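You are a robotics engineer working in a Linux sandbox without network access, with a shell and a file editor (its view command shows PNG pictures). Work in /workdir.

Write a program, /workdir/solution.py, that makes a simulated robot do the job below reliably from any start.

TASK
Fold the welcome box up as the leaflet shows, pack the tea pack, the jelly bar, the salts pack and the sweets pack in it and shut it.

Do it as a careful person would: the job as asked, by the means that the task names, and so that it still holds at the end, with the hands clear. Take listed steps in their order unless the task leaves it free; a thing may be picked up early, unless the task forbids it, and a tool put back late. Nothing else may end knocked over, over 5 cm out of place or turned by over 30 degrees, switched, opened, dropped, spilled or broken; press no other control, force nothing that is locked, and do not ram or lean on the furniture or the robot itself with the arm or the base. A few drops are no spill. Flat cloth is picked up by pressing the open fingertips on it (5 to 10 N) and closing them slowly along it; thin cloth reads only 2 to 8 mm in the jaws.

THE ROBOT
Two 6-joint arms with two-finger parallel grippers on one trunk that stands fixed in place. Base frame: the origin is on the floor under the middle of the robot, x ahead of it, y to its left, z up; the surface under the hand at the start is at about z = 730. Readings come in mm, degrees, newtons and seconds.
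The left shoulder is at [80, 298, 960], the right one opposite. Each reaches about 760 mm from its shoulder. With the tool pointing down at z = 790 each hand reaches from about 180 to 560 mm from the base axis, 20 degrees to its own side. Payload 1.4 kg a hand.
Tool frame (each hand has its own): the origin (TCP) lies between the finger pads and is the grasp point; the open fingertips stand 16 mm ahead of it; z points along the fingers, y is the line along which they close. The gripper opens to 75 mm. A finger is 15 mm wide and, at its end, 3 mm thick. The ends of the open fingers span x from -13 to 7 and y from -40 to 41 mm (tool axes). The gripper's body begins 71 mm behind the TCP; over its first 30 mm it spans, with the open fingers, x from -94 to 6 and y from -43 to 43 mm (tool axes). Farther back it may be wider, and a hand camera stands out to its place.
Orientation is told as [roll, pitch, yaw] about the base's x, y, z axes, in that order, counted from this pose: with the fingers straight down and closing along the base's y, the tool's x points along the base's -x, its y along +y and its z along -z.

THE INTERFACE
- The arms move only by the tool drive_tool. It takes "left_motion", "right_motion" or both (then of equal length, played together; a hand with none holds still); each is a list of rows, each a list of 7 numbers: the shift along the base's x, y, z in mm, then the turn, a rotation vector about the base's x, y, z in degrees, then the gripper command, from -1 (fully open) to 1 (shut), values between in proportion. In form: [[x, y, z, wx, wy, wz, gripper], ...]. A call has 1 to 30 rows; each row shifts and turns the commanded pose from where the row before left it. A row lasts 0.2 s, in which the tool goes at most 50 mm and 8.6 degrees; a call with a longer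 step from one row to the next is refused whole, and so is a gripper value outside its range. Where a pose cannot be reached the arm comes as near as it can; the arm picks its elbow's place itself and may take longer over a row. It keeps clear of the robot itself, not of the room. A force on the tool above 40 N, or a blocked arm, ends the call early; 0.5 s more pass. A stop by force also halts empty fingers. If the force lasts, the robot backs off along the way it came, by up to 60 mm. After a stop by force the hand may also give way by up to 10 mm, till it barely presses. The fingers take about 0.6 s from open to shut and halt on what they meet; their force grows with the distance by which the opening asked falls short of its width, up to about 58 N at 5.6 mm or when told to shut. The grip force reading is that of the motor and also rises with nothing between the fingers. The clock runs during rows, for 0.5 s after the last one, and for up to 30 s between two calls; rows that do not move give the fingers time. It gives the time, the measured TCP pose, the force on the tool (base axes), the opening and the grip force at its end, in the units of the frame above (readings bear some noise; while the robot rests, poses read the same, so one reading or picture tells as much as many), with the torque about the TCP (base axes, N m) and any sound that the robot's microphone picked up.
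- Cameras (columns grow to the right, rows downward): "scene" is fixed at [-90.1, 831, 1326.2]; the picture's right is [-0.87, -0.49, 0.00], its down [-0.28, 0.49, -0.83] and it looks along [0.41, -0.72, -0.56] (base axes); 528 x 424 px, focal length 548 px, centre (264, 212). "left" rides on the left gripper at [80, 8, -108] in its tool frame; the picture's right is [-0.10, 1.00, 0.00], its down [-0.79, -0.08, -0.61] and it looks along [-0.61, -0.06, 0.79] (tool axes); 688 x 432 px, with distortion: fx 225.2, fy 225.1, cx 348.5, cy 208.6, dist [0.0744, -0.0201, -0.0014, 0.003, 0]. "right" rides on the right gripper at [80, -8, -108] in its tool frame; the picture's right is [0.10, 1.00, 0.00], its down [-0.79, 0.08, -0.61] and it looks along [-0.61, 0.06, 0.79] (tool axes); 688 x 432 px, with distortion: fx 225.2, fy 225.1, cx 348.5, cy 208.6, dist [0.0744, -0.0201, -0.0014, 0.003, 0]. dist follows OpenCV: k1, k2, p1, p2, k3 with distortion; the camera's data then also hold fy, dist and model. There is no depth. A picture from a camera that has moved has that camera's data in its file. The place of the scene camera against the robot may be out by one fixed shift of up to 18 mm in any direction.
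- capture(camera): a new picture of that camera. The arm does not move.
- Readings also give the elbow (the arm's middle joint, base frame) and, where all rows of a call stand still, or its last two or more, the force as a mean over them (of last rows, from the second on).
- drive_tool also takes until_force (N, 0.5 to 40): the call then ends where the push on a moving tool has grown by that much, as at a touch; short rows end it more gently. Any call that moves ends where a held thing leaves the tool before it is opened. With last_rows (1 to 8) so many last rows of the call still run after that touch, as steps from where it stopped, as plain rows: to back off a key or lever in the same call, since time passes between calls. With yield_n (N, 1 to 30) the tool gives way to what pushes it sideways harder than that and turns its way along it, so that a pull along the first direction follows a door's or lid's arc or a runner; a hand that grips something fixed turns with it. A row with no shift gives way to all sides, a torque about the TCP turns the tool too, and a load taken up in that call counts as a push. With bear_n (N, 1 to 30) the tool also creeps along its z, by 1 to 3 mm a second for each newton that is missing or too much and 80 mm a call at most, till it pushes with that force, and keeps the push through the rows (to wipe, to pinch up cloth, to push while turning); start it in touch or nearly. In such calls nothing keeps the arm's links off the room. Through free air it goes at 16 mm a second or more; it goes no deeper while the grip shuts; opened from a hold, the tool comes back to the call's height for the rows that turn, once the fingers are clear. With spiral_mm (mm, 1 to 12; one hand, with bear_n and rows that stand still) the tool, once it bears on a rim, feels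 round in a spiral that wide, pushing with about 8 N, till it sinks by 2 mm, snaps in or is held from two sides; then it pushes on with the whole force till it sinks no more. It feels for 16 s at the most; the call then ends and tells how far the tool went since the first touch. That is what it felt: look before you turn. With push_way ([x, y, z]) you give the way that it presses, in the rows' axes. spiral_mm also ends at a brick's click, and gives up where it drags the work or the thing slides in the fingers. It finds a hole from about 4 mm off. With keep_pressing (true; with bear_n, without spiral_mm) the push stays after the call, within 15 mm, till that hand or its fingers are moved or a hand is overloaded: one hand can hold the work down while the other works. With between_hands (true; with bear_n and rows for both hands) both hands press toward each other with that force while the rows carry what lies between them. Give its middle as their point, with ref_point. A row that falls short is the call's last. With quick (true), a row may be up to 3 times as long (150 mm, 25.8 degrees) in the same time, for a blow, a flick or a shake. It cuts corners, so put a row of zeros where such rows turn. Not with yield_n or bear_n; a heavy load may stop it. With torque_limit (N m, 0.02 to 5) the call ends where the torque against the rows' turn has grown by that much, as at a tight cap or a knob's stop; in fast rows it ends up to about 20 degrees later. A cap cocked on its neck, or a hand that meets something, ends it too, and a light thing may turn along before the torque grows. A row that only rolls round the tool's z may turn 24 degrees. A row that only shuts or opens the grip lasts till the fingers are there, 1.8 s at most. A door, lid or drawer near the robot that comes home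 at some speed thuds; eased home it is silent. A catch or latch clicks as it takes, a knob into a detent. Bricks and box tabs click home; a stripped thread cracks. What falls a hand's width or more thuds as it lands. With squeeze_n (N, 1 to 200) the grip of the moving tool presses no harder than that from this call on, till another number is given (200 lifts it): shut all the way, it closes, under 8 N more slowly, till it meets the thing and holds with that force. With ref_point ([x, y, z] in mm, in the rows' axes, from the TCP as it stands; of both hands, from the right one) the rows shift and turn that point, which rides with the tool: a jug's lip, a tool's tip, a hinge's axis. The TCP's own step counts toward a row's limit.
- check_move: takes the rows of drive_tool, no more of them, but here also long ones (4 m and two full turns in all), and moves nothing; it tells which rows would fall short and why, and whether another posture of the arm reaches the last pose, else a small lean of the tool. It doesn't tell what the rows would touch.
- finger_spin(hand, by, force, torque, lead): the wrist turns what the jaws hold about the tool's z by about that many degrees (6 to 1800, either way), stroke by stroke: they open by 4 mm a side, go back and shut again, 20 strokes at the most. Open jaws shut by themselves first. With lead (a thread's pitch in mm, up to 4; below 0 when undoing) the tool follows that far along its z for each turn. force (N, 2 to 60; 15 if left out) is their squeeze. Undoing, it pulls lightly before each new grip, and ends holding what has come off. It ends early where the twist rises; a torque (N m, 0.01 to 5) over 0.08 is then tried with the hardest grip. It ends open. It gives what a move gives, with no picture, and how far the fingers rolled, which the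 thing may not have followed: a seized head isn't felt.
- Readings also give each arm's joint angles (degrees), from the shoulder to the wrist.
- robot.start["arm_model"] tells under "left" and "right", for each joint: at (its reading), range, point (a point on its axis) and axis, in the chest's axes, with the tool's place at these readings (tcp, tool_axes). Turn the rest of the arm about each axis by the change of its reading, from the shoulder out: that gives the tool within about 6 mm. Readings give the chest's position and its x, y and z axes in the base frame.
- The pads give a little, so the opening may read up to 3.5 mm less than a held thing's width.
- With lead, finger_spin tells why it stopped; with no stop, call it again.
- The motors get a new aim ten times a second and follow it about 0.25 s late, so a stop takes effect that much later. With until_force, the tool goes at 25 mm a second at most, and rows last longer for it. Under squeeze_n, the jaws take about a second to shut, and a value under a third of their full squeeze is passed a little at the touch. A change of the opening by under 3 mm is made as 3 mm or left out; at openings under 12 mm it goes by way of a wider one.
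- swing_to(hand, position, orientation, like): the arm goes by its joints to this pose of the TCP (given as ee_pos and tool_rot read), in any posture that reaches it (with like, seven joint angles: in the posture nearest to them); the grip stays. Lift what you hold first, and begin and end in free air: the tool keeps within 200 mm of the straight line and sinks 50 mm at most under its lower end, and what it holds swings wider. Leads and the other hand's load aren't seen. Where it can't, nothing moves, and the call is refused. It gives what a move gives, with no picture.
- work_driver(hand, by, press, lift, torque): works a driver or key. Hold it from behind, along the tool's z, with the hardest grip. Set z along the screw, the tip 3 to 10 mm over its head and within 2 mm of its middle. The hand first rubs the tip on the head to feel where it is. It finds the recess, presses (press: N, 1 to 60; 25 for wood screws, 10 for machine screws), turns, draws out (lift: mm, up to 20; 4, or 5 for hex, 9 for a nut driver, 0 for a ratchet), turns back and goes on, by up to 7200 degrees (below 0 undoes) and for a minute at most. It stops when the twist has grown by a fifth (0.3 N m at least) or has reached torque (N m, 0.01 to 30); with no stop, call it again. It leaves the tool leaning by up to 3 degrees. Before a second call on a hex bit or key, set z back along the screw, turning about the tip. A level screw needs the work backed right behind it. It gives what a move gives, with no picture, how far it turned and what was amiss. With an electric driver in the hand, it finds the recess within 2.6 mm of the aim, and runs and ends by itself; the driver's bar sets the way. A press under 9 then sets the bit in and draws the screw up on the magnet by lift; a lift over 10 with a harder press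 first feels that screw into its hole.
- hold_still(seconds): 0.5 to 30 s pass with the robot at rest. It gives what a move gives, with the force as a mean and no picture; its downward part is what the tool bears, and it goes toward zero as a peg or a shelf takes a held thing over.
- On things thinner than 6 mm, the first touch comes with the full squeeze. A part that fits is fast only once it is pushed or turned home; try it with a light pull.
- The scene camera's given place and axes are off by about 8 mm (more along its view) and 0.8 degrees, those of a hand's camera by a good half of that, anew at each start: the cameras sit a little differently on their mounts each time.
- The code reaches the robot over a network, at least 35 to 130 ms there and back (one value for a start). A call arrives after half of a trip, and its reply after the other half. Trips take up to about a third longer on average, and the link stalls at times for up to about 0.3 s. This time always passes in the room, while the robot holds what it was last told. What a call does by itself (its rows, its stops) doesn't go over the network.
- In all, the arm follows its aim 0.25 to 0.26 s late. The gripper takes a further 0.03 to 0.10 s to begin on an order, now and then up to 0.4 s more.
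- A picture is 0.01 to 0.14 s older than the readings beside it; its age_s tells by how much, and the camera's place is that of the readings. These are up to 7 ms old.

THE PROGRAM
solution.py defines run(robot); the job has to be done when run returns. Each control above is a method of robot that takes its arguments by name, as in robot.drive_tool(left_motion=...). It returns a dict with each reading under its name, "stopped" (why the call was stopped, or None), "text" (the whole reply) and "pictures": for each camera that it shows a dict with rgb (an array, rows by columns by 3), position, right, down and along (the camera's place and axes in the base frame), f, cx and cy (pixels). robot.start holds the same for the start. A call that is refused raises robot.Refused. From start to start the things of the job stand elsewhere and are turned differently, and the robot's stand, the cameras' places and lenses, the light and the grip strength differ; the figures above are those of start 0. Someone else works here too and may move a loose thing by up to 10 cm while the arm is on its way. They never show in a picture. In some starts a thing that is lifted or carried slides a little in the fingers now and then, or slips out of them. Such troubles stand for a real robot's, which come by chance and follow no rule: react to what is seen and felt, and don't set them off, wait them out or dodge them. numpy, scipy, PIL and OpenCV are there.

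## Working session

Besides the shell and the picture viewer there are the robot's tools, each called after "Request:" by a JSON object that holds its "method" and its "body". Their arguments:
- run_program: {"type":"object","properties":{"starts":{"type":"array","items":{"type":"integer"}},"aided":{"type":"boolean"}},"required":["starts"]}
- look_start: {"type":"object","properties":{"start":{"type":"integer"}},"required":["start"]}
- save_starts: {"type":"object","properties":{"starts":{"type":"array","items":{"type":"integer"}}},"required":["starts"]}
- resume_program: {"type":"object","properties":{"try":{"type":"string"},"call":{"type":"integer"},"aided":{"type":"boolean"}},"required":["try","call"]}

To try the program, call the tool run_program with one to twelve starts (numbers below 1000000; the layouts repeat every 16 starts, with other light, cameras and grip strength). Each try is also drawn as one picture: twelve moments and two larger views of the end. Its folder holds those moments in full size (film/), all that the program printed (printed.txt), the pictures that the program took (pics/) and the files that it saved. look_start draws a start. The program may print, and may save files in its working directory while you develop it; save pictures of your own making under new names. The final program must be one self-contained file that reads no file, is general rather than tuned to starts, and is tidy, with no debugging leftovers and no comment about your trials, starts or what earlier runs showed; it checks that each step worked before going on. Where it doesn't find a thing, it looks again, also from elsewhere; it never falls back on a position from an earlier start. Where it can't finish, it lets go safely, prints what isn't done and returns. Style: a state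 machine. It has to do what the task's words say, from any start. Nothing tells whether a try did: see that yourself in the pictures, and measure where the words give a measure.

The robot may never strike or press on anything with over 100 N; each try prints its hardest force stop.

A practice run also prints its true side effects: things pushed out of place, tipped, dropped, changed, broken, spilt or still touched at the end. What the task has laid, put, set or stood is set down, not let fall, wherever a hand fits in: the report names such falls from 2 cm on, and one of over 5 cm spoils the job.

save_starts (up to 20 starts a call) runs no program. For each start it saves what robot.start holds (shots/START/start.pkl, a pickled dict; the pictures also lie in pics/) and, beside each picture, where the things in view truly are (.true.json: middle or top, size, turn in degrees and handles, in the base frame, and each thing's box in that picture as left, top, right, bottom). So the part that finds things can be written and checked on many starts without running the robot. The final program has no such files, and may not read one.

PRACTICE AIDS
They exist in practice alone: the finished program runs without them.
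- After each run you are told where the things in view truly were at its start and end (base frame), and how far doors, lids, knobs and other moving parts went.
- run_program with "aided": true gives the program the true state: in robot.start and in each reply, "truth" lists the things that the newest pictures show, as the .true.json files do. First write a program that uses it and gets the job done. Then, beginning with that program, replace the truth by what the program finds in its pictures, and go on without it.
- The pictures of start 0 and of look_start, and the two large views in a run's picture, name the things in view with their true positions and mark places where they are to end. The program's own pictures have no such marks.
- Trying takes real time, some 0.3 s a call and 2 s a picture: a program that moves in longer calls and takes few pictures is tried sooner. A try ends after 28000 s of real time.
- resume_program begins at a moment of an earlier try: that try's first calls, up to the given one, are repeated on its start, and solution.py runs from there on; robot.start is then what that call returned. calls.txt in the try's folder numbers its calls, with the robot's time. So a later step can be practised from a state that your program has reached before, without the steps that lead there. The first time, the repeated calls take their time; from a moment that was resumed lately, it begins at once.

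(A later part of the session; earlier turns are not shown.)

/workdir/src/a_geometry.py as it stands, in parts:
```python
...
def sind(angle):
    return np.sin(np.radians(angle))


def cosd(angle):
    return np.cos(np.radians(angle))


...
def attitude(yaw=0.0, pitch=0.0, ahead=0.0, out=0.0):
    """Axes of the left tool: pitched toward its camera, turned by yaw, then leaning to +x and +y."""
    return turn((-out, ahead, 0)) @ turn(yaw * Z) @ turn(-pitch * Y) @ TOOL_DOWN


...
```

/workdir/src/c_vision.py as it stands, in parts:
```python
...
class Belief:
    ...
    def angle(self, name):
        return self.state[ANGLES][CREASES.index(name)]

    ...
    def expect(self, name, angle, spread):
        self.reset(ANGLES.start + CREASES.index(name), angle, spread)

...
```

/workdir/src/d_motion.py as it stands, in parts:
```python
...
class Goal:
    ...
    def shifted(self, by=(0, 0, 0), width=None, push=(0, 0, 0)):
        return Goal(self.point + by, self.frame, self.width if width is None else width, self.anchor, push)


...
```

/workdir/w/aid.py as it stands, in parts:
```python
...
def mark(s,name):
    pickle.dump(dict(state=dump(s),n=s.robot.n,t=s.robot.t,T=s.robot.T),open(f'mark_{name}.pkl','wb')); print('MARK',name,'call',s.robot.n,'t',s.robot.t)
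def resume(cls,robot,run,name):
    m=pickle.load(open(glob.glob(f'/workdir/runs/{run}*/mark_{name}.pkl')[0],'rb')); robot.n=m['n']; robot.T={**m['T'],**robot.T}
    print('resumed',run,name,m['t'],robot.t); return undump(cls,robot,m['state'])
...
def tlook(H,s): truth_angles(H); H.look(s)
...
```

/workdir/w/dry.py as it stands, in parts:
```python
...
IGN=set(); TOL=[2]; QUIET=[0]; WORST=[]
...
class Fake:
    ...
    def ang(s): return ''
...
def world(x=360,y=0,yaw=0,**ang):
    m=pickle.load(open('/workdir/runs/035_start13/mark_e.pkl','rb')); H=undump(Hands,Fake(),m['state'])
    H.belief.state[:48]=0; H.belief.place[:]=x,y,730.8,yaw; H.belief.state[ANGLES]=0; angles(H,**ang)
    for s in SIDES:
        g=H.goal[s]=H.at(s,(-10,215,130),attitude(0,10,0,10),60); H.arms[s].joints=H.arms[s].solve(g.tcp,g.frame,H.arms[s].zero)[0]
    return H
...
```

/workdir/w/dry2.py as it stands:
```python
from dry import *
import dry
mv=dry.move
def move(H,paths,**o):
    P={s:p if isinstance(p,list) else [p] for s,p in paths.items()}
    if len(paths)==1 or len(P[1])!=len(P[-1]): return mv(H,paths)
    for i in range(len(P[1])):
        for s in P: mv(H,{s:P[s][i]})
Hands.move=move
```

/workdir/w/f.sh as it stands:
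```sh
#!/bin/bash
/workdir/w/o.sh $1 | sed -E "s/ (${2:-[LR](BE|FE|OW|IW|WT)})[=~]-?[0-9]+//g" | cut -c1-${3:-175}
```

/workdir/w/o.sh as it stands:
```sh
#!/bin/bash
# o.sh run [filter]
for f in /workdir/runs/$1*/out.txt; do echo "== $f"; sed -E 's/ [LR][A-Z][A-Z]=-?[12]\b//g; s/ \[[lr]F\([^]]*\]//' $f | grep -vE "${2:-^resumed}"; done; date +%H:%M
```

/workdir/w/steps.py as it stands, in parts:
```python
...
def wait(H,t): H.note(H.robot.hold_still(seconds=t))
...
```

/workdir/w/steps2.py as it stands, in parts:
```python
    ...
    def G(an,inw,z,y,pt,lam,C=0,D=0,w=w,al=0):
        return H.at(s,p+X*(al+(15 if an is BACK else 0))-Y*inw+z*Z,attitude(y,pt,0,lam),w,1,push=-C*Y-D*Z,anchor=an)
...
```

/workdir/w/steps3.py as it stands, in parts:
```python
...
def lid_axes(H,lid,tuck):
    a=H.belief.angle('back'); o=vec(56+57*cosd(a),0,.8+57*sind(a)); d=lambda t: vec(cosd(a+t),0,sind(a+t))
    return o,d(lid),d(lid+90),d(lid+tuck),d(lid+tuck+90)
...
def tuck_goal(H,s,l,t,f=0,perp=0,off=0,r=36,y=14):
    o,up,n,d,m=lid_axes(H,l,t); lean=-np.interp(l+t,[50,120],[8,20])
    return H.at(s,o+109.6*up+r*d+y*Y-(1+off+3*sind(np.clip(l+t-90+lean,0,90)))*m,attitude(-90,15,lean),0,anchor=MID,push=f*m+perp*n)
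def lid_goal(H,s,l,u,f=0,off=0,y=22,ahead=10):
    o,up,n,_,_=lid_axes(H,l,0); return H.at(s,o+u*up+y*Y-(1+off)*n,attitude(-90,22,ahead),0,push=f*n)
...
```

Request:
{"method": "resume_program", "body": {"try": "066_start13", "call": 341, "aided": true}}

```text
start 13: the program ran to its end; ended at 642 s after 35 calls; force stops 0; side effects: none; picture: runs/067_start13/film.png
truly, at the start (base frame, mm): welcome box middle [361.0, -5.0, 731.0], turned -91.0 degrees; tea pack middle [442.0, 287.0, 738.0], turned -10.0 degrees; welcome box inside top [365.0, -6.0, 732.0], turned -91.0 degrees; jelly bar middle [342.0, 247.0, 738.0], turned -78.0 degrees; salts pack middle [350.0, -344.0, 738.0], turned 119.0 degrees; sweets pack middle [513.0, -325.0, 738.0], turned 50.0 degrees; welcome box right wall top middle [358.0, -158.0, 731.0], turned to 0.0 degrees (shut 90.0, open 0.0); welcome box right outer wall middle [359.0, -127.0, 731.0], turned to -0.0 degrees (shut 90.0, open 0.0); welcome box right inner wall middle [358.0, -189.0, 731.0], turned to 0.0 degrees (shut 90.0, open 0.0); welcome box right back ear middle [442.0, -122.0, 731.0], turned to 0.0 degrees (shut 90.0, open 0.0); welcome box right front ear middle [276.0, -120.0, 731.0], turned to -0.0 degrees (shut 90.0, open 0.0); welcome box left front ear middle [280.0, 111.0, 731.0], turned to -0.0 degrees (shut 90.0, open 0.0); welcome box left outer wall middle [363.0, 116.0, 731.0], turned to -0.0 degrees (shut 90.0, open 0.0); welcome box left wall top middle [363.0, 147.0, 731.0], turned to 0.0 degrees (shut 90.0, open 0.0); welcome box left inner wall middle [364.0, 178.0, 731.0], turned to 0.0 degrees (shut 90.0, open 0.0); welcome box back wall middle [445.0, -7.0, 731.0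], turned to -0.0 degrees (shut 90.0, open 0.0)
truly, at the end (base frame, mm): welcome box middle [349.0, -2.0, 731.0], turned -99.0 degrees; tea pack middle [353.0, 55.0, 740.0], turned -11.0 degrees; welcome box inside top [353.0, -2.0, 732.0], turned -99.0 degrees; jelly bar middle [355.0, 18.0, 740.0], turned -11.0 degrees; salts pack middle [370.0, -46.0, 740.0], turned 82.0 degrees; sweets pack middle [326.0, -38.0, 740.0], turned 81.0 degrees; welcome box right lid wing middle [331.0, -82.0, 801.0], turned to 97.4 degrees (shut 90.0, open 0.0); welcome box left lid wing middle [358.0, 81.0, 801.0], turned to 96.1 degrees (shut 90.0, open 0.0); welcome box right wall top middle [334.0, -92.0, 788.0], turned to 90.1 degrees (shut 90.0, open 0.0); welcome box left wall top middle [364.0, 88.0, 788.0], turned to 91.1 degrees (shut 90.0, open 0.0); welcome box right outer wall middle [333.0, -94.0, 760.0], turned to 89.5 degrees (shut 90.0, open 0.0); welcome box right back ear middle [364.0, -97.0, 757.0], turned to 89.5 degrees (shut 90.0, open 0.0); welcome box left outer wall middle [364.0, 91.0, 760.0], turned to 89.5 degrees (shut 90.0, open 0.0); welcome box right inner wall middle [334.0, -89.0, 760.0], turned to 89.2 degrees (shut 90.0, open 0.0); welcome box left front ear middle [333.0, 93.0, 758.0], turned to 89.5 degrees (shut 90.0, open 0.0); welcome box lid middle [357.0, -3.0, 818.0], turned to 55.4 degrees (shut 90.0, open 0.0)
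truly, parts that move: welcome box right wall top turns from 90 (shut) to 0 (open) degrees: 0 at the start, 0 to 90.2 on the way, 90.1 at the end; welcome box right outer wall turns from 90 (shut) to 0 (open) degrees: -0 at the start, -0 to 89.5 on the way, 89.5 at the end; welcome box right inner wall turns from 90 (shut) to 0 (open) degrees: 0 at the start, 0 to 89.2 on the way, 89.2 at the end; welcome box right back ear turns from 90 (shut) to 0 (open) degrees: 0 at the start, 0 to 89.5 on the way, 89.5 at the end; welcome box right front ear turns from 90 (shut) to 0 (open) degrees: -0 at the start, -0 to 89.5 on the way, 89.5 at the end; welcome box left front ear turns from 90 (shut) to 0 (open) degrees: -0 at the start, -0 to 89.5 on the way, 89.5 at the end; welcome box left outer wall turns from 90 (shut) to 0 (open) degrees: -0 at the start, -0 to 89.6 on the way, 89.5 at the end; welcome box left wall top turns from 90 (shut) to 0 (open) degrees: 0 at the start, 0 to 91.6 on the way, 91.1 at the end
```

```bash
cd /workdir; w/f.sh 067
```

```text
== /workdir/runs/067_start13/out.txt
342 l(-11 203 170) e(-1 3 0) F(-2 1 -1) w58.6 | r(18 180 228) e(-3 0 -2) F(0 -1 -1) w50.2 B(373 -4 0)-9 LLW=96 RLW=98 TF=1
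343 r(57 97 242) e(-3 -1 0) F(-1 0 0) w50.2 B(373 -4 0)-9 TF=1 RLW=98 LLW=96
344  look r 257/319 d (1 1 1) P (375 -2 731 -7) FW~90 BW~90 TF~2 LLW~96 RLW~98 | B(373 -4 0)-9 TF=1 RLW=98 LLW=96
345 r(59 53 201) e(0 -1 1) F(0 0 0) w50.2 B(373 -4 0)-9 TF=1 RLW=98 LLW=96 BW=90
346 r(58 54 198) e(-1 -1 -2) F(0 0 1) w1.2 B(372 -4 0)-8 RLW=98 LLW=96 BW=90
347 r(58 55 196) e(-2 -3 -4) F(1 -1 8) w1.2 B(372 -4 0)-8 RLW=98 LLW=96 BW=90
348 r(48 56 192) e(-7 -3 -4) F(0 1 10) w1.2 B(372 -5 2)-8/3 TF=28 RLW=98 LLW=96 BW=89
349 r(53 56 179) e(-4 -3 -6) F(0 -3 7) w1.2 B(373 -4 7)-8/7 TF=62 RLW=98 LLW=96 BW=89
350 r(56 54 170) e(-3 -2 -4) F(1 -1 8) w1.2 B(372 -4 9)-8/10 RLW=98 TF=83 LID=-3 LLW=96 BW=89
peak B(372 -4 9)-8/9 RLW=98 TF=83 LID=-4 LLW=96 BW=89
352 r(31 52 188) e(-1 0 -3) F(1 1 -1) w1.2 B(372 -1 0)-8 TF=48 RLW=98 LLW=96 BW=89
353 r(2 95 219) e(0 0 0) F(1 2 0) w30.2 B(372 -1 0)-8 TF=45 RLW=98 LLW=96
354  look r 254/363 d (1 2 2) P (374 -3 731 -7) FW~90 BW~90 TF~46 LLW~96 RLW~98 | B(372 -1 0)-8 RLW=98 TF=45 LLW=96
355  look l 337/377 d (1 -2 2) P (374 -3 731 -7) FW~90 BW~90 TF~45 LLW~96 RLW~98 | B(372 -1 0)-8 RLW=98 TF=45 LLW=96
MARK t call 355 t 603.7
356 r(43 16 223) e(-2 -2 -2) F(-2 -1 -1) B(372 -1 0)-8 TF=45 RLW=98 LLW=96 BW=89
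357 r(16 16 172) e(-7 -1 -3) F(0 0 3) B(372 -1 0)-8 TF=78 LID=9 RLW=98 LLW=96 BW=90
358 r(-26 17 149) e(-13 -1 -9) F(0 1 3) B(372 -1 0)-8 TF=73 LID=32 RLW=98 LLW=96 FW=90 BW=91
359 r(-50 16 124) e(-8 -1 -6) F(-1 0 1) B(372 -1 0)-8 TF=66 LID=50 RLW=98 FW=90 LLW=96
360 r(-63 18 88) e(-2 -4 -7) F(0 1 0) B(377 -3 0)-6 TF=57 FW=90 LID=70 RLW=98 LLW=96
MARK l1 call 360 t 613.2
361 l(39 26 93) e(0 4 -2) F(-2 1 0) B(377 -3 0)-6 TF=56 LID=70 FW=90 BW=91 LLW=96 RLW=98
362 l(12 28 70) e(-15 8 -8) F(0 2 2) B(376 -2 0)-5 TF=45 LID=73 LLW=96 FW=90 BW=91 RLW=98
363 r(-45 20 88) e(9 -7 -1) F(0 1 1) | l(11 29 70) e(-15 9 -8) F(0 0 0) B(383 -2 0)-1 LID=74 TF=45 LLW=96 FW=90 BW=91 RLW=97
364 r(-21 14 94) e(26 -3 9) F(0 0 1) | l(11 29 70) e(-16 9 -8) F(0 0 0) B(385 -2 0)1 LID=75 TF=45 LLW=96 FW=90 BW=91 RLW=97
365 r(-19 11 87) e(31 -1 14) F(0 0 0) | l(9 30 63) e(-15 9 -12) F(0 0 1) B(385 -2 0)1 LID=83 TF=45 LLW=96 FW=90 BW=91 RLW=97
366 r(-22 11 75) e(30 -1 15) F(0 0 0) | l(10 29 61) e(-13 8 -10) F(2 -1 1) B(385 -2 0)1 LID=86 TF=45 FW=90 LLW=96 BW=91 RLW=97
367 r(-24 12 67) e(30 -2 18) F(0 -3 2) | l(10 29 59) e(-11 9 -8) F(-1 0 2) B(385 -2 0)1 LID=87 TF=41 FW=90 LLW=96 BW=91 RLW=97
368 r(-68 8 67) e(14 4 7) F(1 0 2) B(349 -2 0)-9 TF=39 FW=90 LID=87 BW=91 LLW=96 RLW=97
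369 l(10 30 56) e(-10 10 -2) F(-1 1 18) B(349 -2 0)-9 TF=39 FW=90 LID=87 BW=91 LLW=96 RLW=97
B(349 -2 0)-9 TF=39 FW=90 LID=87 BW=91 LLW=96 RLW=97
371 r(-41 20 80) e(-1 0 -1) F(-1 -2 0) B(349 -2 0)-9 LID=88 BW=91 LLW=96 FW=91 TF=39 RLW=97
372 r(-41 19 60) e(-2 1 4) F(-2 -1 20) B(349 -2 0)-9 LID=88 BW=91 FW=91 TF=32 LLW=96 RLW=97
B(349 -2 0)-9 LID=88 BW=91 FW=91 TF=32 LLW=96 RLW=97
373 l(18 26 126) e(-3 4 -2) F(0 0 -1) | r(-40 22 122) e(-1 -2 -4) F(0 1 0) B(349 -2 0)-9 TF=35 LID=55 RLW=97 LLW=96 FW=91 BW=91
374 l(-11 200 169) e(-1 0 -1) F(1 -1 1) w60.0 | r(-14 202 167) e(-4 -1 -3) F(-2 -1 -1) w60.0 B(349 -2 0)-9 RLW=97 LLW=96
376  look r 62/248 d (2 1 4) P (374 -3 731 -7) FW~90 BW~90 LID~65 TF~81 LLW~96 RLW~97 | B(349 -2 0)-9 RLW=97 LLW=96 LID=55
rest B(349 -2 0)-9 RLW=97 LLW=96 LID=55
15:12
```

```bash
cd /workdir; cat >> w/steps3.py <<'E'
def stop_goal(H,o,z,ahead,f=0,fwd=0,x=64): return H.at(o,(x,12,z),attitude(-90,25,ahead),0,push=(-fwd,0,-f))
def shut(H,s,top=105):
    o=-s; t0=H.belief.angle('tuck'); l0=H.belief.angle('lid'); G=lambda *a,**k: tuck_goal(H,s,*a,**k); B=lambda *a,**k: stop_goal(H,o,*a,**k)
    H.move({o:[B(110,28).shifted(o*190*Y),B(50,28).shifted(o*130*Y+20*X),B(25,28).shifted(8*X)]}); H.move({o:[B(0,28),B(0,28,9)]},speed=70)
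    H.move({s:[G(l0,t0,off=15).shifted(50*Z+s*80*Y),G(l0,t0,off=15).shifted(20*Z)]}); H.move({s:[G(l0,t0),G(l0,75,2,-.5),G(l0+3,top,4,-.5)]},speed=70,rest=1)
    for l in(20,35,48,60,68,76): H.move({s:G(l,top,4.5,-.3),o:B(0,np.interp(l,[10,45],[28,12]),9,l/25)},speed=60)
    mark(H,'l2')
    H.move({s:[G(76,95),G(76,95,off=20).shifted(10*Z)]},speed=80); wait(H,1); print(H.robot.ang())
    L=lambda f=0,off=0,l=92: lid_goal(H,s,l,92,f,off,y=20,ahead=-15)
    H.move({s:[L(0,70).shifted(-40*X),L(0,50)]}); H.move({s:[L(l=75),L(3,l=85)]},speed=70); H.move({s:L(15)},speed=70,rest=2); print(H.robot.ang())
    H.move({h:[H.goal[h].shifted(),H.goal[h].shifted(80*Z+(h==o)*10*X)] for h in SIDES},speed=80); H.move({h:H.at(h,(-10,200,170),attitude(0,15),60) for h in SIDES})
    wait(H,3); tlook(H,s); print('rest',H.robot.ang())
E
cat > w/t13.py <<'E'
from dry2 import *; from steps3 import *
TOL[0]=6
H=world(375,-2,-8,FW=90,BW=90,FE=90,BE=90,OW=90,WT=90,IW=89,LW=97,TF=45); IGN.update(['tuck']); shut(H,-1)
E
cat > solution.py <<'E'
import sys; sys.path.insert(0,'/workdir/w')
from steps3 import *
@main
def run(robot,st):
    H=resume(Hands,robot,'067_start13','t'); VERB[0]=1
    shut(H,RIGHT)
E
cd w; python t13.py
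```

```text
  shut:136 l: margin3=2@0.8 REACH3=-96@1.6
  shut:136 l: REACH3=-30@0.3 fin/table=9@1.0 tip/BW=5@1.0 bod/LID=5@1.0
  shut:137 r: ARMbody/fore=-4@3.0
  shut:138 r: ARMbody/fore=-4@0.2
  shut:138 l: fin/table=10@1.0 tip/BW=5@1.0 bod/LID=0@1.0 REACH3=-11@1.0 ARMfore/body=-0@1.0
  shut:138 r: ARMbody/fore=-2@0.3
  shut:138 l: tip/BW=5@1.0 fin/BW=5@1.0 bod/LID=-7@1.0 margin3=5@0.5 ARMfore/body=-1@0.5 fin/LID=5@1.0
  shut:138 r: ARMbody/fore=4@0.3
  shut:138 l: tip/BW=4@1.0 fin/BW=1@1.0 fin/LID=1@1.0 bod/LID=-14@1.0 wri/LID=3@1.0
  shut:138 l: tip/BW=4@1.0 fin/BW=1@1.0 fin/LID=1@1.0 bod/LID=-14@1.0 wri/LID=3@1.0
  shut:138 r: tip/FW=2@1.0
  shut:138 l: tip/BW=4@1.0 fin/BW=1@1.0 fin/LID=1@1.0 bod/LID=-14@1.0 wri/LID=3@1.0
  shut:138 r: tip/FW=-2@1.0
  shut:138 l: tip/BW=4@1.0 fin/BW=1@1.0 fin/LID=1@1.0 bod/LID=-14@1.0 wri/LID=3@1.0
  shut:140 r: tip/FW=0@1.0


  shut:143 l: tip/BW=4@1.0 fin/BW=1@1.0 fin/LID=1@1.0 bod/LID=-14@1.0 wri/LID=3@1.0
  shut:143 l: tip/BW=5@0.1 fin/BW=3@0.1 fin/LID=2@0.1 bod/LID=-13@0.1 bod/TF=-7@0.9 wri/LID=4@0.1
  shut:143 l: fin/LID=-10@0.2 bod/LID=-0@0.0 bod/TF=-7@0.3 tip/LID=-3@0.2 fin/LLW=-6@0.4 web/LID=1@0.3 tip/LLW=-3@0.5
rest 
```

```bash
cd /workdir; cat >> w/steps3.py <<'E'
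def tuck_goal(H,s,l,t,f=0,perp=0,off=0,r=38,y=6):
    o,up,n,d,m=lid_axes(H,l,t); lean=-np.interp(l+t,[50,120],[8,20])
    return H.at(s,o+109.6*up+r*d+y*Y-(1+off+3*sind(np.clip(l+t-90+lean,0,90)))*m,attitude(-90,32,lean),0,push=f*m+perp*n)
def stop_goal(H,o,z,ahead,f=0,fwd=0,x=64): return H.at(o,(x,10,z),attitude(-90,30,ahead),0,push=(-fwd,0,-f))
def shut(H,s,top=105):
    o=-s; t0=H.belief.angle('tuck'); l0=H.belief.angle('lid'); G=lambda *a,**k: tuck_goal(H,s,*a,**k); B=lambda *a,**k: stop_goal(H,o,*a,**k)
    H.move({s:[G(l0,t0,off=15).shifted(50*Z+s*80*Y),G(l0,t0,off=15).shifted(20*Z)]}); H.move({s:[G(l0,t0),G(l0,75,2,-.5),G(l0+3,top,4,-.5)]},speed=70,rest=1)
    for l in(18,35): H.move({s:G(l,top,4.5,-.3)},speed=60)
    H.belief.expect('lid',35,5); H.belief.expect('tuck',top,5)
    H.move({o:[B(90,10).shifted(o*190*Y),B(50,12).shifted(o*130*Y+25*X),B(25,12).shifted(22*X)]}); H.move({o:[B(4,12,x=72),B(0,12,x=68),B(0,12,7,1,x=68)]},speed=70)
    for l in(48,60,68,76): H.move({s:G(l,top,4.5,-.3),o:B(0,12,7,l/25,x=68)},speed=60)
    mark(H,'l2'); H.belief.expect('lid',76,5)
    H.move({s:[G(76,95),G(76,95,off=20).shifted(10*Z)]},speed=80); wait(H,1); print(H.robot.ang())
    L=lambda f=0,off=0,l=92: lid_goal(H,s,l,92,f,off,y=20,ahead=-15)
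    H.move({s:[L(0,70).shifted(-40*X),L(0,50)]}); H.move({s:[L(l=75),L(3,l=85)]},speed=70); H.move({s:L(15)},speed=70,rest=2); print(H.robot.ang()); H.belief.expect('lid',90,5)
    H.move({h:[H.goal[h].shifted(),H.goal[h].shifted(80*Z+(h==o)*20*X)] for h in SIDES},speed=80); H.move({h:H.at(h,(-10,200,170),attitude(0,15),60) for h in SIDES})
    wait(H,3); tlook(H,s); print('rest',H.robot.ang())
E
cd w; python t13.py
```

```text
  shut:154 l: bod/LID=2@2.0 fin/BW=4@2.0 fin/LID=4@2.0
  shut:155 l: fin/BW=4@1.0 fin/LID=4@1.0 bod/LID=2@1.0
  shut:155 l: fin/BW=4@1.0 fin/LID=4@1.0 bod/LID=2@1.0
  shut:155 r: tip/FW=2@1.0
  shut:155 l: fin/BW=4@1.0 fin/LID=4@1.0 bod/LID=2@1.0
  shut:155 r: tip/FW=-2@1.0 fin/FW=3@1.0
  shut:155 l: fin/BW=4@1.0 fin/LID=4@1.0 bod/LID=2@1.0
  shut:157 r: tip/FW=1@1.0

  shut:159 r: tip/LID=-2@2.0 fin/LID=-2@2.0
  shut:159 r: tip/LID=-1@0.5 fin/LID=-5@1.0

  shut:160 l: fin/BW=4@1.0 fin/LID=4@1.0
  shut:160 r: tip/LID=-1@1.0
  shut:160 r: tip/LID=5@0.1
rest 
```

Request:
{"method": "resume_program", "body": {"try": "067_start13", "call": 355, "aided": true}}

```text
start 13: the program ran to its end; ended at 628 s after 14 calls; force stops 0; side effects: welcome box flap is still touched; picture: runs/068_start13/film.png
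truly, at the start (base frame, mm): welcome box middle [361.0, -5.0, 731.0], turned -91.0 degrees; tea pack middle [442.0, 287.0, 738.0], turned -10.0 degrees; welcome box inside top [365.0, -6.0, 732.0], turned -91.0 degrees; jelly bar middle [342.0, 247.0, 738.0], turned -78.0 degrees; salts pack middle [350.0, -344.0, 738.0], turned 119.0 degrees; sweets pack middle [513.0, -325.0, 738.0], turned 50.0 degrees; welcome box right wall top middle [358.0, -158.0, 731.0], turned to 0.0 degrees (shut 90.0, open 0.0); welcome box right outer wall middle [359.0, -127.0, 731.0], turned to -0.0 degrees (shut 90.0, open 0.0); welcome box right inner wall middle [358.0, -189.0, 731.0], turned to 0.0 degrees (shut 90.0, open 0.0); welcome box right back ear middle [442.0, -122.0, 731.0], turned to 0.0 degrees (shut 90.0, open 0.0); welcome box right front ear middle [276.0, -120.0, 731.0], turned to -0.0 degrees (shut 90.0, open 0.0); welcome box left front ear middle [280.0, 111.0, 731.0], turned to -0.0 degrees (shut 90.0, open 0.0); welcome box left outer wall middle [363.0, 116.0, 731.0], turned to -0.0 degrees (shut 90.0, open 0.0); welcome box left wall top middle [363.0, 147.0, 731.0], turned to 0.0 degrees (shut 90.0, open 0.0); welcome box left inner wall middle [364.0, 178.0, 731.0], turned to 0.0 degrees (shut 90.0, open 0.0); welcome box back wall middle [445.0, -7.0, 731.0], turned to -0.0 degrees (shut 90.0, open 0.0)
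truly, at the end (base frame, mm): welcome box middle [346.0, 7.0, 731.0], turned -99.0 degrees; tea pack middle [350.0, 63.0, 740.0], turned -10.0 degrees; welcome box inside top [350.0, 6.0, 732.0], turned -99.0 degrees; jelly bar middle [353.0, 26.0, 740.0], turned -11.0 degrees; salts pack middle [369.0, -37.0, 740.0], turned 83.0 degrees; sweets pack middle [324.0, -30.0, 740.0], turned 82.0 degrees; welcome box tuck flap middle [285.0, 16.0, 846.0], turned to 38.6 degrees (shut 90.0, open 0.0); welcome box back wall middle [401.0, -2.0, 760.0], turned to 91.2 degrees (shut 90.0, open 0.0); welcome box lid middle [355.0, 5.0, 818.0], turned to 55.2 degrees (shut 90.0, open 0.0); welcome box right lid wing middle [330.0, -74.0, 802.0], turned to 97.4 degrees (shut 90.0, open 0.0); welcome box front wall middle [291.0, 15.0, 759.0], turned to 90.2 degrees (shut 90.0, open 0.0); welcome box right wall top middle [332.0, -84.0, 788.0], turned to 90.1 degrees (shut 90.0, open 0.0); welcome box right inner wall middle [333.0, -81.0, 760.0], turned to 89.2 degrees (shut 90.0, open 0.0); welcome box right back ear middle [363.0, -88.0, 757.0], turned to 89.5 degrees (shut 90.0, open 0.0); welcome box left outer wall middle [360.0, 99.0, 760.0], turned to 89.5 degrees (shut 90.0, open 0.0); welcome box right outer wall middle [332.0, -86.0, 760.0], turned to 89.5 degrees (shut 90.0, open 0.0)
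truly, parts that move: welcome box right wall top turns from 90 (shut) to 0 (open) degrees: 0 at the start, 0 to 90.2 on the way, 90.1 at the end; welcome box right outer wall turns from 90 (shut) to 0 (open) degrees: -0 at the start, -0 to 89.5 on the way, 89.5 at the end; welcome box right inner wall turns from 90 (shut) to 0 (open) degrees: 0 at the start, 0 to 89.2 on the way, 89.2 at the end; welcome box right back ear turns from 90 (shut) to 0 (open) degrees: 0 at the start, 0 to 89.5 on the way, 89.5 at the end; welcome box right front ear turns from 90 (shut) to 0 (open) degrees: -0 at the start, -0 to 89.5 on the way, 89.5 at the end; welcome box left front ear turns from 90 (shut) to 0 (open) degrees: -0 at the start, -0 to 89.5 on the way, 89.5 at the end; welcome box left outer wall turns from 90 (shut) to 0 (open) degrees: -0 at the start, -0 to 89.5 on the way, 89.5 at the end; welcome box left wall top turns from 90 (shut) to 0 (open) degrees: 0 at the start, 0 to 91.3 on the way, 91.1 at the end
```

```bash
cd /workdir; w/f.sh 068
```

```text
== /workdir/runs/068_start13/out.txt
356 r(40 8 224) e(-4 -2 -2) F(-1 -1 0) B(372 -1 0)-8 TF=45 RLW=98 LLW=96 BW=89
357 r(27 11 164) e(10 -6 7) F(0 -1 6) B(372 -1 0)-8 TF=45 LID=12 RLW=98 LLW=96 BW=91
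358 r(9 9 159) e(19 -5 16) F(-1 -2 7) B(373 0 0)-8 TF=45 LID=22 RLW=98 LLW=96 BW=91 FW=90
359 r(-18 5 129) e(15 -1 9) F(0 1 2) B(386 3 0)-7 TF=45 LID=50 RLW=98 FW=90 LLW=96 BW=91
360 l(87 13 26) e(1 1 1) F(-3 2 0) B(386 3 0)-7 BW=91 TF=45 LID=50 RLW=98 LLW=96 FW=90
361 l(72 12 -1) e(5 1 -1) F(3 0 6) B(385 3 0)-7 BW=91 TF=45 LID=50 RLW=98 FW=90 LLW=96
362 r(-31 5 107) e(14 -1 8) F(-2 0 2) | l(71 13 -1) e(3 2 -1) F(4 -1 7) B(385 3 0)-7 BW=91 TF=45 LID=64 FW=90 RLW=98 LLW=96
363 r(-28 3 91) e(24 0 14) F(1 0 1) | l(70 12 -2) e(2 2 -2) F(2 1 6) B(385 3 0)-7 BW=91 TF=45 LID=71 FW=90 RLW=98 LLW=96
364 r(-26 0 80) e(28 2 18) F(0 -1 1) | l(70 12 -2) e(2 2 -2) F(3 0 6) B(385 3 0)-7 BW=91 TF=45 LID=78 FW=90 RLW=98 LLW=96
365 r(-25 -2 66) e(29 4 20) F(0 1 0) | l(71 12 -1) e(3 1 -1) F(5 -1 7) B(385 3 0)-7 BW=91 LID=86 TF=45 FW=90 RLW=98 LLW=96
MARK l2 call 365 t 621.6
366 r(-72 -2 66) e(8 7 5) F(1 1 0) B(346 7 0)-9 TF=38 FW=90 LID=87 BW=91 RLW=97 LLW=96
B(346 7 0)-9 TF=38 FW=90 LID=87 BW=91 RLW=97 LLW=96
 !!   row 3 (row 3: the arm would meet the other arm; short by 17.0 mm and 0.0 degrees) off [47, 41]
  at stop [('(70 12 -1)', '(3 -1 7)'), ('(-74 24 122)', '(0 0 -1)')] B(346 7 0)-9 TF=38 BW=91 LID=55 RLW=97 FW=90
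  after ['(4 0 7)', '(0 -1 0)']
Trouble stop ['run:6', 'shut:159', 'move:87']
15:17
```

```bash
cd /workdir; cat >> w/steps3.py <<'E'
def shut(H,s,top=110,r=36,y=4,M=6.5):
    o=-s; l0=H.belief.angle('lid'); B=lambda *a,**k: stop_goal(H,o,*a,**k)
    def G(l,t,lam,w=0,f=0,down=0,away=0,off=0):
        p,up,n,d,m=lid_axes(H,l,t); R=attitude(-90,30,-lam); rel=l+t-lam
        q=p+109.6*up+r*d+y*Y-(.8+off+3*max(0,-cosd(rel)))*m-away*R[:,2]
        return H.at(s,q,R,w,1 if w<45 else 0,push=f*m-down*up)
    H.move({s:G(l0,0,0,50,away=50)}); tlook(H,s)
    H.move({s:G(l0,0,0,50)},speed=80); H.move({s:G(l0,0,0,0)},rest=2,squeeze_n=45)
    H.move({s:G(l0,0,0,down=7)},speed=80)
    for tt in((12,24,35),(46,57,68)): H.move({s:[G(0,t,t,down=7) for t in tt]},spin=35)
    H.move({s:[G(0,78,62,8,down=7),G(0,90,55,14,down=7)]},speed=60,spin=25,squeeze_n=200); H.move({s:[G(3,top,50,20,M)]},speed=60,spin=25)
    H.move({s:[G(12,top,42,22,M),G(20,top,35,22,M)]},speed=60,spin=25); H.move({s:G(20,top,25,0,M)},speed=60,spin=25)
    H.belief.expect('lid',20,5); H.belief.expect('tuck',top,5)
    H.move({o:[B(90,12).shifted(o*190*Y),B(50,14).shifted(o*130*Y+30*X),B(25,14,x=92)]}); H.move({o:[B(4,14,x=82),B(0,14,x=78),B(0,14,7,0,x=78)]},speed=70); mark(H,'l1')
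    for l in(32,44,55,64,72): H.move({s:G(l,top,22,0,M),o:B(0,13,7,M*sind(l)+2,x=max(66,78-(l-20)/2))},speed=60)
    mark(H,'l2'); H.belief.expect('lid',76,5)
    H.move({s:[G(72,100,22),G(72,100,22,off=20).shifted(10*Z)],o:[B(0,13,7,x=68)]*2},speed=80); wait(H,1); print(H.robot.ang())
    L=lambda f=0,off=0,l=92: lid_goal(H,s,l,92,f,off,y=20,ahead=-15)
    H.move({s:[L(0,65).shifted(-40*X+s*20*Y),L(0,50).shifted(s*20*Y)]}); H.move({s:[L(l=75),L(3,l=85)]},speed=70); H.move({s:L(15)},speed=70,rest=2); print(H.robot.ang()); H.belief.expect('lid',90,5)
    H.move({h:[H.goal[h].shifted(),H.goal[h].shifted(80*Z+(h==o)*20*X+h*30*Y)] for h in SIDES},speed=80); H.move({h:H.at(h,(-10,200,170),attitude(0,15),60) for h in SIDES})
    wait(H,3); tlook(H,s); print('rest',H.robot.ang())
E
cat > solution.py <<'E'
import sys; sys.path.insert(0,'/workdir/w')
from steps3 import *
@main
def run(robot,st):
    H=resume(Hands,robot,'066_start13','w2'); VERB[0]=1
    H.move({LEFT:H.at(LEFT,(-10,220,170),attitude(0,15),60),RIGHT:H.at(RIGHT,(20,160,250),attitude(-90,40),50)})
    shut(H,RIGHT)
E
sed -i 's/,TF=45//' w/t13.py; cd w; python t13.py
```

```text
  shut:175 l: bod/LID=6@2.0
  shut:176 l: bod/LID=1@1.0
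  shut:176 l: tip/BW=6@1.0 fin/BW=3@1.0 fin/LID=3@1.0 bod/LID=-3@1.0
  shut:176 l: tip/BW=6@1.0 fin/BW=3@1.0 fin/LID=3@1.0 bod/LID=-3@1.0
  shut:176 l: tip/BW=6@1.0 fin/BW=3@1.0 fin/LID=3@1.0 bod/LID=-3@1.0
  shut:176 r: tip/FW=0@1.0
  shut:176 l: tip/BW=6@1.0 fin/BW=3@1.0 fin/LID=3@1.0 bod/LID=-3@1.0
  shut:178 r: tip/FW=-0@1.0 fin/LID=5@1.0
  shut:178 l: fin/BW=5@1.0 fin/LID=5@1.0
  shut:178 r: tip/FW=4@0.3
  shut:178 l: fin/BW=5@1.0 fin/LID=5@1.0

  shut:180 r: tip/LID=-2@2.0 fin/LID=-2@2.0
  shut:180 r: tip/LID=-1@0.5 fin/LID=-5@1.0

  shut:181 l: fin/BW=5@1.0 fin/LID=5@1.0
  shut:181 r: tip/LID=-1@1.0
  shut:181 r: tip/LID=4@0.1
rest 
```

Request:
{"method": "resume_program", "body": {"try": "066_start13", "call": 341, "aided": true}}

```text
start 13: the program ran to its end; ended at 632 s after 28 calls; force stops 0; side effects: none; picture: runs/069_start13/film.png
truly, at the start (base frame, mm): welcome box middle [361.0, -5.0, 731.0], turned -91.0 degrees; tea pack middle [442.0, 287.0, 738.0], turned -10.0 degrees; welcome box inside top [365.0, -6.0, 732.0], turned -91.0 degrees; jelly bar middle [342.0, 247.0, 738.0], turned -78.0 degrees; salts pack middle [350.0, -344.0, 738.0], turned 119.0 degrees; sweets pack middle [513.0, -325.0, 738.0], turned 50.0 degrees; welcome box right wall top middle [358.0, -158.0, 731.0], turned to 0.0 degrees (shut 90.0, open 0.0); welcome box right outer wall middle [359.0, -127.0, 731.0], turned to -0.0 degrees (shut 90.0, open 0.0); welcome box right inner wall middle [358.0, -189.0, 731.0], turned to 0.0 degrees (shut 90.0, open 0.0); welcome box right back ear middle [442.0, -122.0, 731.0], turned to 0.0 degrees (shut 90.0, open 0.0); welcome box right front ear middle [276.0, -120.0, 731.0], turned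 to -0.0 degrees (shut 90.0, open 0.0); welcome box left front ear middle [280.0, 111.0, 731.0], turned to -0.0 degrees (shut 90.0, open 0.0); welcome box left outer wall middle [363.0, 116.0, 731.0], turned to -0.0 degrees (shut 90.0, open 0.0); welcome box left wall top middle [363.0, 147.0, 731.0], turned to 0.0 degrees (shut 90.0, open 0.0); welcome box left inner wall middle [364.0, 178.0, 731.0], turned to 0.0 degrees (shut 90.0, open 0.0); welcome box back wall middle [445.0, -7.0, 731.0], turned to -0.0 degrees (shut 90.0, open 0.0)
truly, at the end (base frame, mm): welcome box middle [366.0, -7.0, 731.0], turned -86.0 degrees; tea pack middle [358.0, 50.0, 740.0], turned 2.0 degrees; welcome box inside top [370.0, -7.0, 732.0], turned -86.0 degrees; jelly bar middle [368.0, 14.0, 740.0], turned 2.0 degrees; salts pack middle [396.0, -45.0, 740.0], turned 95.0 degrees; sweets pack middle [352.0, -48.0, 740.0], turned 94.0 degrees; welcome box left lid wing middle [384.0, 77.0, 839.0], turned to 96.0 degrees (shut 90.0, open 0.0); welcome box right lid wing middle [395.0, -88.0, 839.0], turned to 97.4 degrees (shut 90.0, open 0.0); welcome box right wall top middle [372.0, -98.0, 788.0], turned to 89.9 degrees (shut 90.0, open 0.0); welcome box left wall top middle [359.0, 84.0, 788.0], turned to 91.1 degrees (shut 90.0, open 0.0); welcome box right front ear middle [341.0, -100.0, 758.0], turned to 89.5 degrees (shut 90.0, open 0.0); welcome box right outer wall middle [373.0, -100.0, 760.0], turned to 89.5 degrees (shut 90.0, open 0.0); welcome box right inner wall middle [372.0, -95.0, 760.0], turned to 89.4 degrees (shut 90.0, open 0.0); welcome box left back ear middle [391.0, 86.0, 758.0], turned to 89.5 degrees (shut 90.0, open 0.0); welcome box left outer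 wall middle [359.0, 86.0, 760.0], turned to 89.5 degrees (shut 90.0, open 0.0); welcome box tuck flap middle [374.0, -7.0, 899.0], turned to 68.3 degrees (shut 90.0, open 0.0)
truly, parts that move: welcome box right wall top turns from 90 (shut) to 0 (open) degrees: 0 at the start, 0 to 90.2 on the way, 89.9 at the end; welcome box right outer wall turns from 90 (shut) to 0 (open) degrees: -0 at the start, -0 to 89.5 on the way, 89.5 at the end; welcome box right inner wall turns from 90 (shut) to 0 (open) degrees: 0 at the start, 0 to 89.4 on the way, 89.4 at the end; welcome box right back ear turns from 90 (shut) to 0 (open) degrees: 0 at the start, 0 to 0 on the way, 0 at the end; welcome box right front ear turns from 90 (shut) to 0 (open) degrees: -0 at the start, -0 to 89.5 on the way, 89.5 at the end; welcome box left front ear turns from 90 (shut) to 0 (open) degrees: -0 at the start, -0 to 89.5 on the way, 89.5 at the end; welcome box left outer wall turns from 90 (shut) to 0 (open) degrees: -0 at the start, -0 to 89.6 on the way, 89.5 at the end; welcome box left wall top turns from 90 (shut) to 0 (open) degrees: 0 at the start, 0 to 91.3 on the way, 91.1 at the end
```

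```bash
cd /workdir; w/f.sh 069 '([LR](BE|FE|OW|IW|WT)|FW|BW)'
```

```text
== /workdir/runs/069_start13/out.txt
342 l(-11 223 170) e(-1 3 0) F(0 0 -2) w58.6 | r(17 159 248) e(-3 1 -2) F(1 0 0) w50.2 B(373 -4 0)-9 LLW=96 RLW=98 TF=1
343 r(58 29 249) e(-2 1 2) F(2 1 0) w50.2 B(373 -4 0)-9 TF=1 RLW=98 LLW=96
344  look r 287/342 d (0 1 1) P (375 -2 731 -7) TF~2 LLW~96 RLW~98 | B(373 -4 0)-9 TF=1 RLW=98 LLW=96
345 r(60 5 205) e(-1 -1 2) F(-1 -2 -1) w50.2 B(373 -4 0)-9 TF=1 RLW=98 LLW=96
346 r(59 4 203) e(-2 0 0) F(0 1 0) w1.0 B(374 -5 0)-8 TF=2 RLW=98 LLW=96
347 r(59 5 202) e(-3 -1 -1) F(1 0 6) w1.0 B(374 -5 0)-8 TF=2 RLW=98 LLW=96
348 r(33 7 195) e(-5 -2 -2) F(-1 0 8) w1.0 B(374 -5 0)-8 TF=34 RLW=98 LLW=96
349 r(22 6 179) e(-2 -2 -3) F(-1 1 6) w1.2 B(374 -5 0)-8 TF=70 RLW=98 LLW=96
350 r(19 9 166) e(-3 -4 -2) F(-1 -1 7) w15.4 B(374 -5 0)-8 TF=85 LID=6 RLW=98 LLW=96
351 r(24 9 161) e(5 -6 7) F(-2 -1 7) w18.7 B(374 -5 0)-8 TF=100 RLW=98 LLW=96
352 r(2 8 145) e(10 -6 6) F(-2 1 5) w21.6 B(374 -5 0)-8 TF=115 LID=15 RLW=98 LLW=96
353 r(-2 12 135) e(6 -9 -4) F(-2 -1 1) B(384 -8 0)-5 TF=115 LID=16 RLW=98 LLW=96
354 l(92 12 25) e(0 2 0) F(-2 1 1) B(384 -8 0)-5 TF=115 LID=15 RLW=98 LLW=96
355 l(80 13 -2) e(3 3 -2) F(1 1 8) B(384 -8 0)-5 TF=115 LID=15 RLW=98 LLW=96
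MARK l1 call 355 t 607.9
356 r(-8 12 129) e(16 -10 4) F(-1 0 2) | l(73 12 -1) e(2 2 -1) F(6 -2 7) B(384 -8 0)-5 TF=115 LID=20 RLW=98 LLW=96
357 r(-18 10 115) e(19 -8 9) F(-4 -1 4) | l(69 13 -1) e(3 2 -1) F(8 0 7) B(387 -7 0)-4 TF=115 LID=28 RLW=98 LLW=96
358 r(-29 11 95) e(16 -9 8) F(-2 0 2) | l(65 13 -1) e(-1 3 -1) F(7 -1 8) B(385 -7 0)-3 TF=115 LID=40 RLW=98 LLW=96
359 r(-20 1 88) e(29 -1 17) F(1 0 0) | l(56 15 -1) e(-10 6 -1) F(5 0 7) B(379 -7 0)0 TF=68 LID=19 LLW=96 RLW=97
360 r(-18 -1 78) e(33 1 22) F(-1 -2 1) | l(50 16 -1) e(-15 8 -1) F(5 0 7) B(374 -7 0)2 LID=18 TF=74 LLW=96 RLW=97
MARK l2 call 360 t 613.4
361 r(-77 3 68) e(-1 1 -2) F(1 0 -2) | l(54 19 -2) e(-13 11 -2) F(0 0 8) B(366 -7 0)4 LID=17 TF=68 LLW=96
B(366 -7 0)4 LID=17 TF=68 LLW=96
363 r(-39 42 106) e(-4 -1 0) F(0 0 0) B(366 -7 0)4 TF=68 RLW=97 LID=17
364 r(-44 27 60) e(-10 -5 -8) F(0 0 1) B(366 -7 0)4 LID=18 TF=91 RLW=97
365 r(-52 38 39) e(-18 -16 -17) F(2 1 7) B(366 -7 0)4 RLW=97 LID=24 TF=106
B(366 -7 0)4 RLW=97 LID=24 TF=106
366 l(83 42 77) e(-1 0 -3) F(-1 0 0) | r(-34 50 133) e(-3 0 -4) F(-1 0 0) B(366 -7 0)4 TF=68 LID=16 RLW=97 LLW=96
367 l(-9 200 168) e(1 0 -2) F(0 0 0) w60.5 | r(-14 199 170) e(-4 1 0) F(-1 -1 0) w59.8 B(366 -7 0)4 LLW=96 RLW=97 TF=68
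369  look r 31/256 d (-3 2 0) P (375 -2 731 -7) LID~88 TF~68 LLW~96 RLW~97 | B(366 -7 0)4 LLW=96 RLW=97 TF=68
rest B(366 -7 0)4 LLW=96 RLW=97 TF=68
15:21
```

```bash
cd /workdir; cat >> w/steps3.py <<'E'
def lid_goal(H,s,l,u,f=0,off=0,y=14,ahead=12,along=0):
    o,up,n,_,_=lid_axes(H,l,0); return H.at(s,o+u*up+y*Y-(1+off+3*cosd(l+ahead))*n,attitude(-90,28,ahead),0,push=f*n+along*up)
def shut(H,s,top=110,r=32,y=4,M=6,u=45):
    o=-s; l0=H.belief.angle('lid')
    def G(l,t,lam,w=0,f=0,down=0,away=0,off=0,perp=0):
        p,up,n,d,m=lid_axes(H,l,t); R=attitude(-90,30,-lam); rel=l+t-lam
        q=p+109.6*up+r*d+y*Y-(.8+off+3*max(0,-cosd(rel)))*m-away*R[:,2]
        return H.at(s,q,R,w,1 if w<45 else 0,push=f*m-down*up+perp*n)
    H.move({s:G(l0,0,0,50,away=50)}); tlook(H,s)
    H.move({s:G(l0,0,0,50)},speed=80); H.move({s:G(l0,0,0,0)},rest=2,squeeze_n=45)
    H.move({s:G(l0,0,0,down=7)},speed=80)
    H.move({s:[G(0,t,t,down=7) for t in np.linspace(0,68,7)[1:]]},spin=35)
    H.move({s:[G(0,78,62,10,down=7),G(0,90,55,18,down=7)]},speed=60,spin=25,squeeze_n=200); H.move({s:[G(3,top,48,25,M,perp=1.5)]},speed=60,spin=25)
    H.move({s:[G(12,top,38,25,M,perp=2),G(20,top,28,25,M,perp=2)]},speed=60,spin=25)
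    H.belief.expect('lid',20,5); H.belief.expect('tuck',top,5); B=lambda l,f=0,off=0,along=0: lid_goal(H,o,l,u,f,off,along=along)
    H.move({o:[B(20,0,20).shifted(o*200*Y+30*Z),B(20,0,30).shifted(o*120*Y),B(20,0,20)]}); H.move({o:[B(20),B(20,2)]},speed=70); mark(H,'l1')
    for l in(32,44,55,64,73): H.move({s:G(l,top,24,25,M,perp=.7),o:B(l,3.5,0,2*sind(l))},speed=60)
    mark(H,'l2'); H.belief.expect('lid',76,5)
    H.move({s:[G(73,100,24,25),G(73,100,24,25,off=20).shifted(10*Z)],o:[B(75,3)]*2},speed=80); print(H.robot.ang())
    H.move({o:[B(85,6),B(92,12)]},speed=60,rest=2); print(H.robot.ang())
    L=lambda f=0,off=0,l=92: lid_goal(H,s,l,95,f,off,y=20,ahead=-20)
    H.move({s:[L(0,35).shifted(-30*X),L(0,25)]}); H.move({s:[L(),L(15)]},speed=70,rest=2); print(H.robot.ang()); H.belief.expect('lid',90,5)
    H.move({h:[H.goal[h].shifted(),H.goal[h].shifted(80*Z+h*30*Y)] for h in SIDES},speed=80); H.move({h:H.at(h,(-10,200,170),attitude(0,15),60) for h in SIDES})
    wait(H,3); tlook(H,s); print('rest',H.robot.ang())
E
cd w; python t13.py | sed -E 's/ (tip|fin)\/LID=[-0-9@.]+//g' | grep -v ':$'
```

```text
  shut:199 l: web/LID=2@1.0 bod/LID=2@1.0 bod/TF=2@1.0
  shut:199 l: web/LID=-2@1.0 bod/LID=-3@1.0 bod/TF=-3@1.0
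  shut:199 r: tip/FW=5@1.0
  shut:199 l: web/LID=-4@1.0 bod/LID=-9@1.0 bod/TF=-8@1.0
  shut:201 r: tip/FW=1@1.0
  shut:201 r: tip/FW=6@0.3



rest 
```

Request:
{"method": "resume_program", "body": {"try": "066_start13", "call": 341, "aided": true}}

```text
start 13: the program ran to its end; ended at 631 s after 26 calls; force stops 0; side effects: none; picture: runs/070_start13/film.png
truly, at the start (base frame, mm): welcome box middle [361.0, -5.0, 731.0], turned -91.0 degrees; tea pack middle [442.0, 287.0, 738.0], turned -10.0 degrees; welcome box inside top [365.0, -6.0, 732.0], turned -91.0 degrees; jelly bar middle [342.0, 247.0, 738.0], turned -78.0 degrees; salts pack middle [350.0, -344.0, 738.0], turned 119.0 degrees; sweets pack middle [513.0, -325.0, 738.0], turned 50.0 degrees; welcome box right wall top middle [358.0, -158.0, 731.0], turned to 0.0 degrees (shut 90.0, open 0.0); welcome box right outer wall middle [359.0, -127.0, 731.0], turned to -0.0 degrees (shut 90.0, open 0.0); welcome box right inner wall middle [358.0, -189.0, 731.0], turned to 0.0 degrees (shut 90.0, open 0.0); welcome box right back ear middle [442.0, -122.0, 731.0], turned to 0.0 degrees (shut 90.0, open 0.0); welcome box right front ear middle [276.0, -120.0, 731.0], turned to -0.0 degrees (shut 90.0, open 0.0); welcome box left front ear middle [280.0, 111.0, 731.0], turned to -0.0 degrees (shut 90.0, open 0.0); welcome box left outer wall middle [363.0, 116.0, 731.0], turned to -0.0 degrees (shut 90.0, open 0.0); welcome box left wall top middle [363.0, 147.0, 731.0], turned to 0.0 degrees (shut 90.0, open 0.0); welcome box left inner wall middle [364.0, 178.0, 731.0], turned to 0.0 degrees (shut 90.0, open 0.0); welcome box back wall middle [445.0, -7.0, 731.0],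 turned to -0.0 degrees (shut 90.0, open 0.0)
truly, at the end (base frame, mm): welcome box middle [449.0, -15.0, 731.0], turned -105.0 degrees; tea pack middle [483.0, 34.0, 740.0], turned -15.0 degrees; welcome box inside top [453.0, -16.0, 732.0], turned -105.0 degrees; jelly bar middle [471.0, -1.0, 740.0], turned -15.0 degrees; salts pack middle [471.0, -62.0, 740.0], turned 75.0 degrees; sweets pack middle [434.0, -52.0, 740.0], turned 75.0 degrees; welcome box right lid wing middle [423.0, -93.0, 803.0], turned to 97.3 degrees (shut 90.0, open 0.0); welcome box right wall top middle [425.0, -103.0, 788.0], turned to 90.0 degrees (shut 90.0, open 0.0); welcome box left lid wing middle [467.0, 66.0, 803.0], turned to 95.0 degrees (shut 90.0, open 0.0); welcome box right front ear middle [395.0, -94.0, 758.0], turned to 89.5 degrees (shut 90.0, open 0.0); welcome box left wall top middle [473.0, 73.0, 788.0], turned to 90.9 degrees (shut 90.0, open 0.0); welcome box right outer wall middle [424.0, -105.0, 760.0], turned to 89.5 degrees (shut 90.0, open 0.0); welcome box right inner wall middle [425.0, -100.0, 760.0], turned to 89.3 degrees (shut 90.0, open 0.0); welcome box tuck flap middle [390.0, 1.0, 854.0], turned to 27.6 degrees (shut 90.0, open 0.0); welcome box left outer wall middle [473.0, 75.0, 760.0], turned to 89.5 degrees (shut 90.0, open 0.0); welcome box left inner wall middle [472.0, 70.0, 760.0], turned to 88.4 degrees (shut 90.0, open 0.0)
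truly, parts that move: welcome box right wall top turns from 90 (shut) to 0 (open) degrees: 0 at the start, 0 to 90.2 on the way, 90 at the end; welcome box right outer wall turns from 90 (shut) to 0 (open) degrees: -0 at the start, -0 to 89.5 on the way, 89.5 at the end; welcome box right inner wall turns from 90 (shut) to 0 (open) degrees: 0 at the start, 0 to 89.3 on the way, 89.3 at the end; welcome box right back ear turns from 90 (shut) to 0 (open) degrees: 0 at the start, 0 to 0 on the way, 0 at the end; welcome box right front ear turns from 90 (shut) to 0 (open) degrees: -0 at the start, -0 to 89.5 on the way, 89.5 at the end; welcome box left front ear turns from 90 (shut) to 0 (open) degrees: -0 at the start, -0 to 89.5 on the way, 89.5 at the end; welcome box left outer wall turns from 90 (shut) to 0 (open) degrees: -0 at the start, -0 to 89.5 on the way, 89.5 at the end; welcome box left wall top turns from 90 (shut) to 0 (open) degrees: 0 at the start, 0 to 91.3 on the way, 90.9 at the end
```

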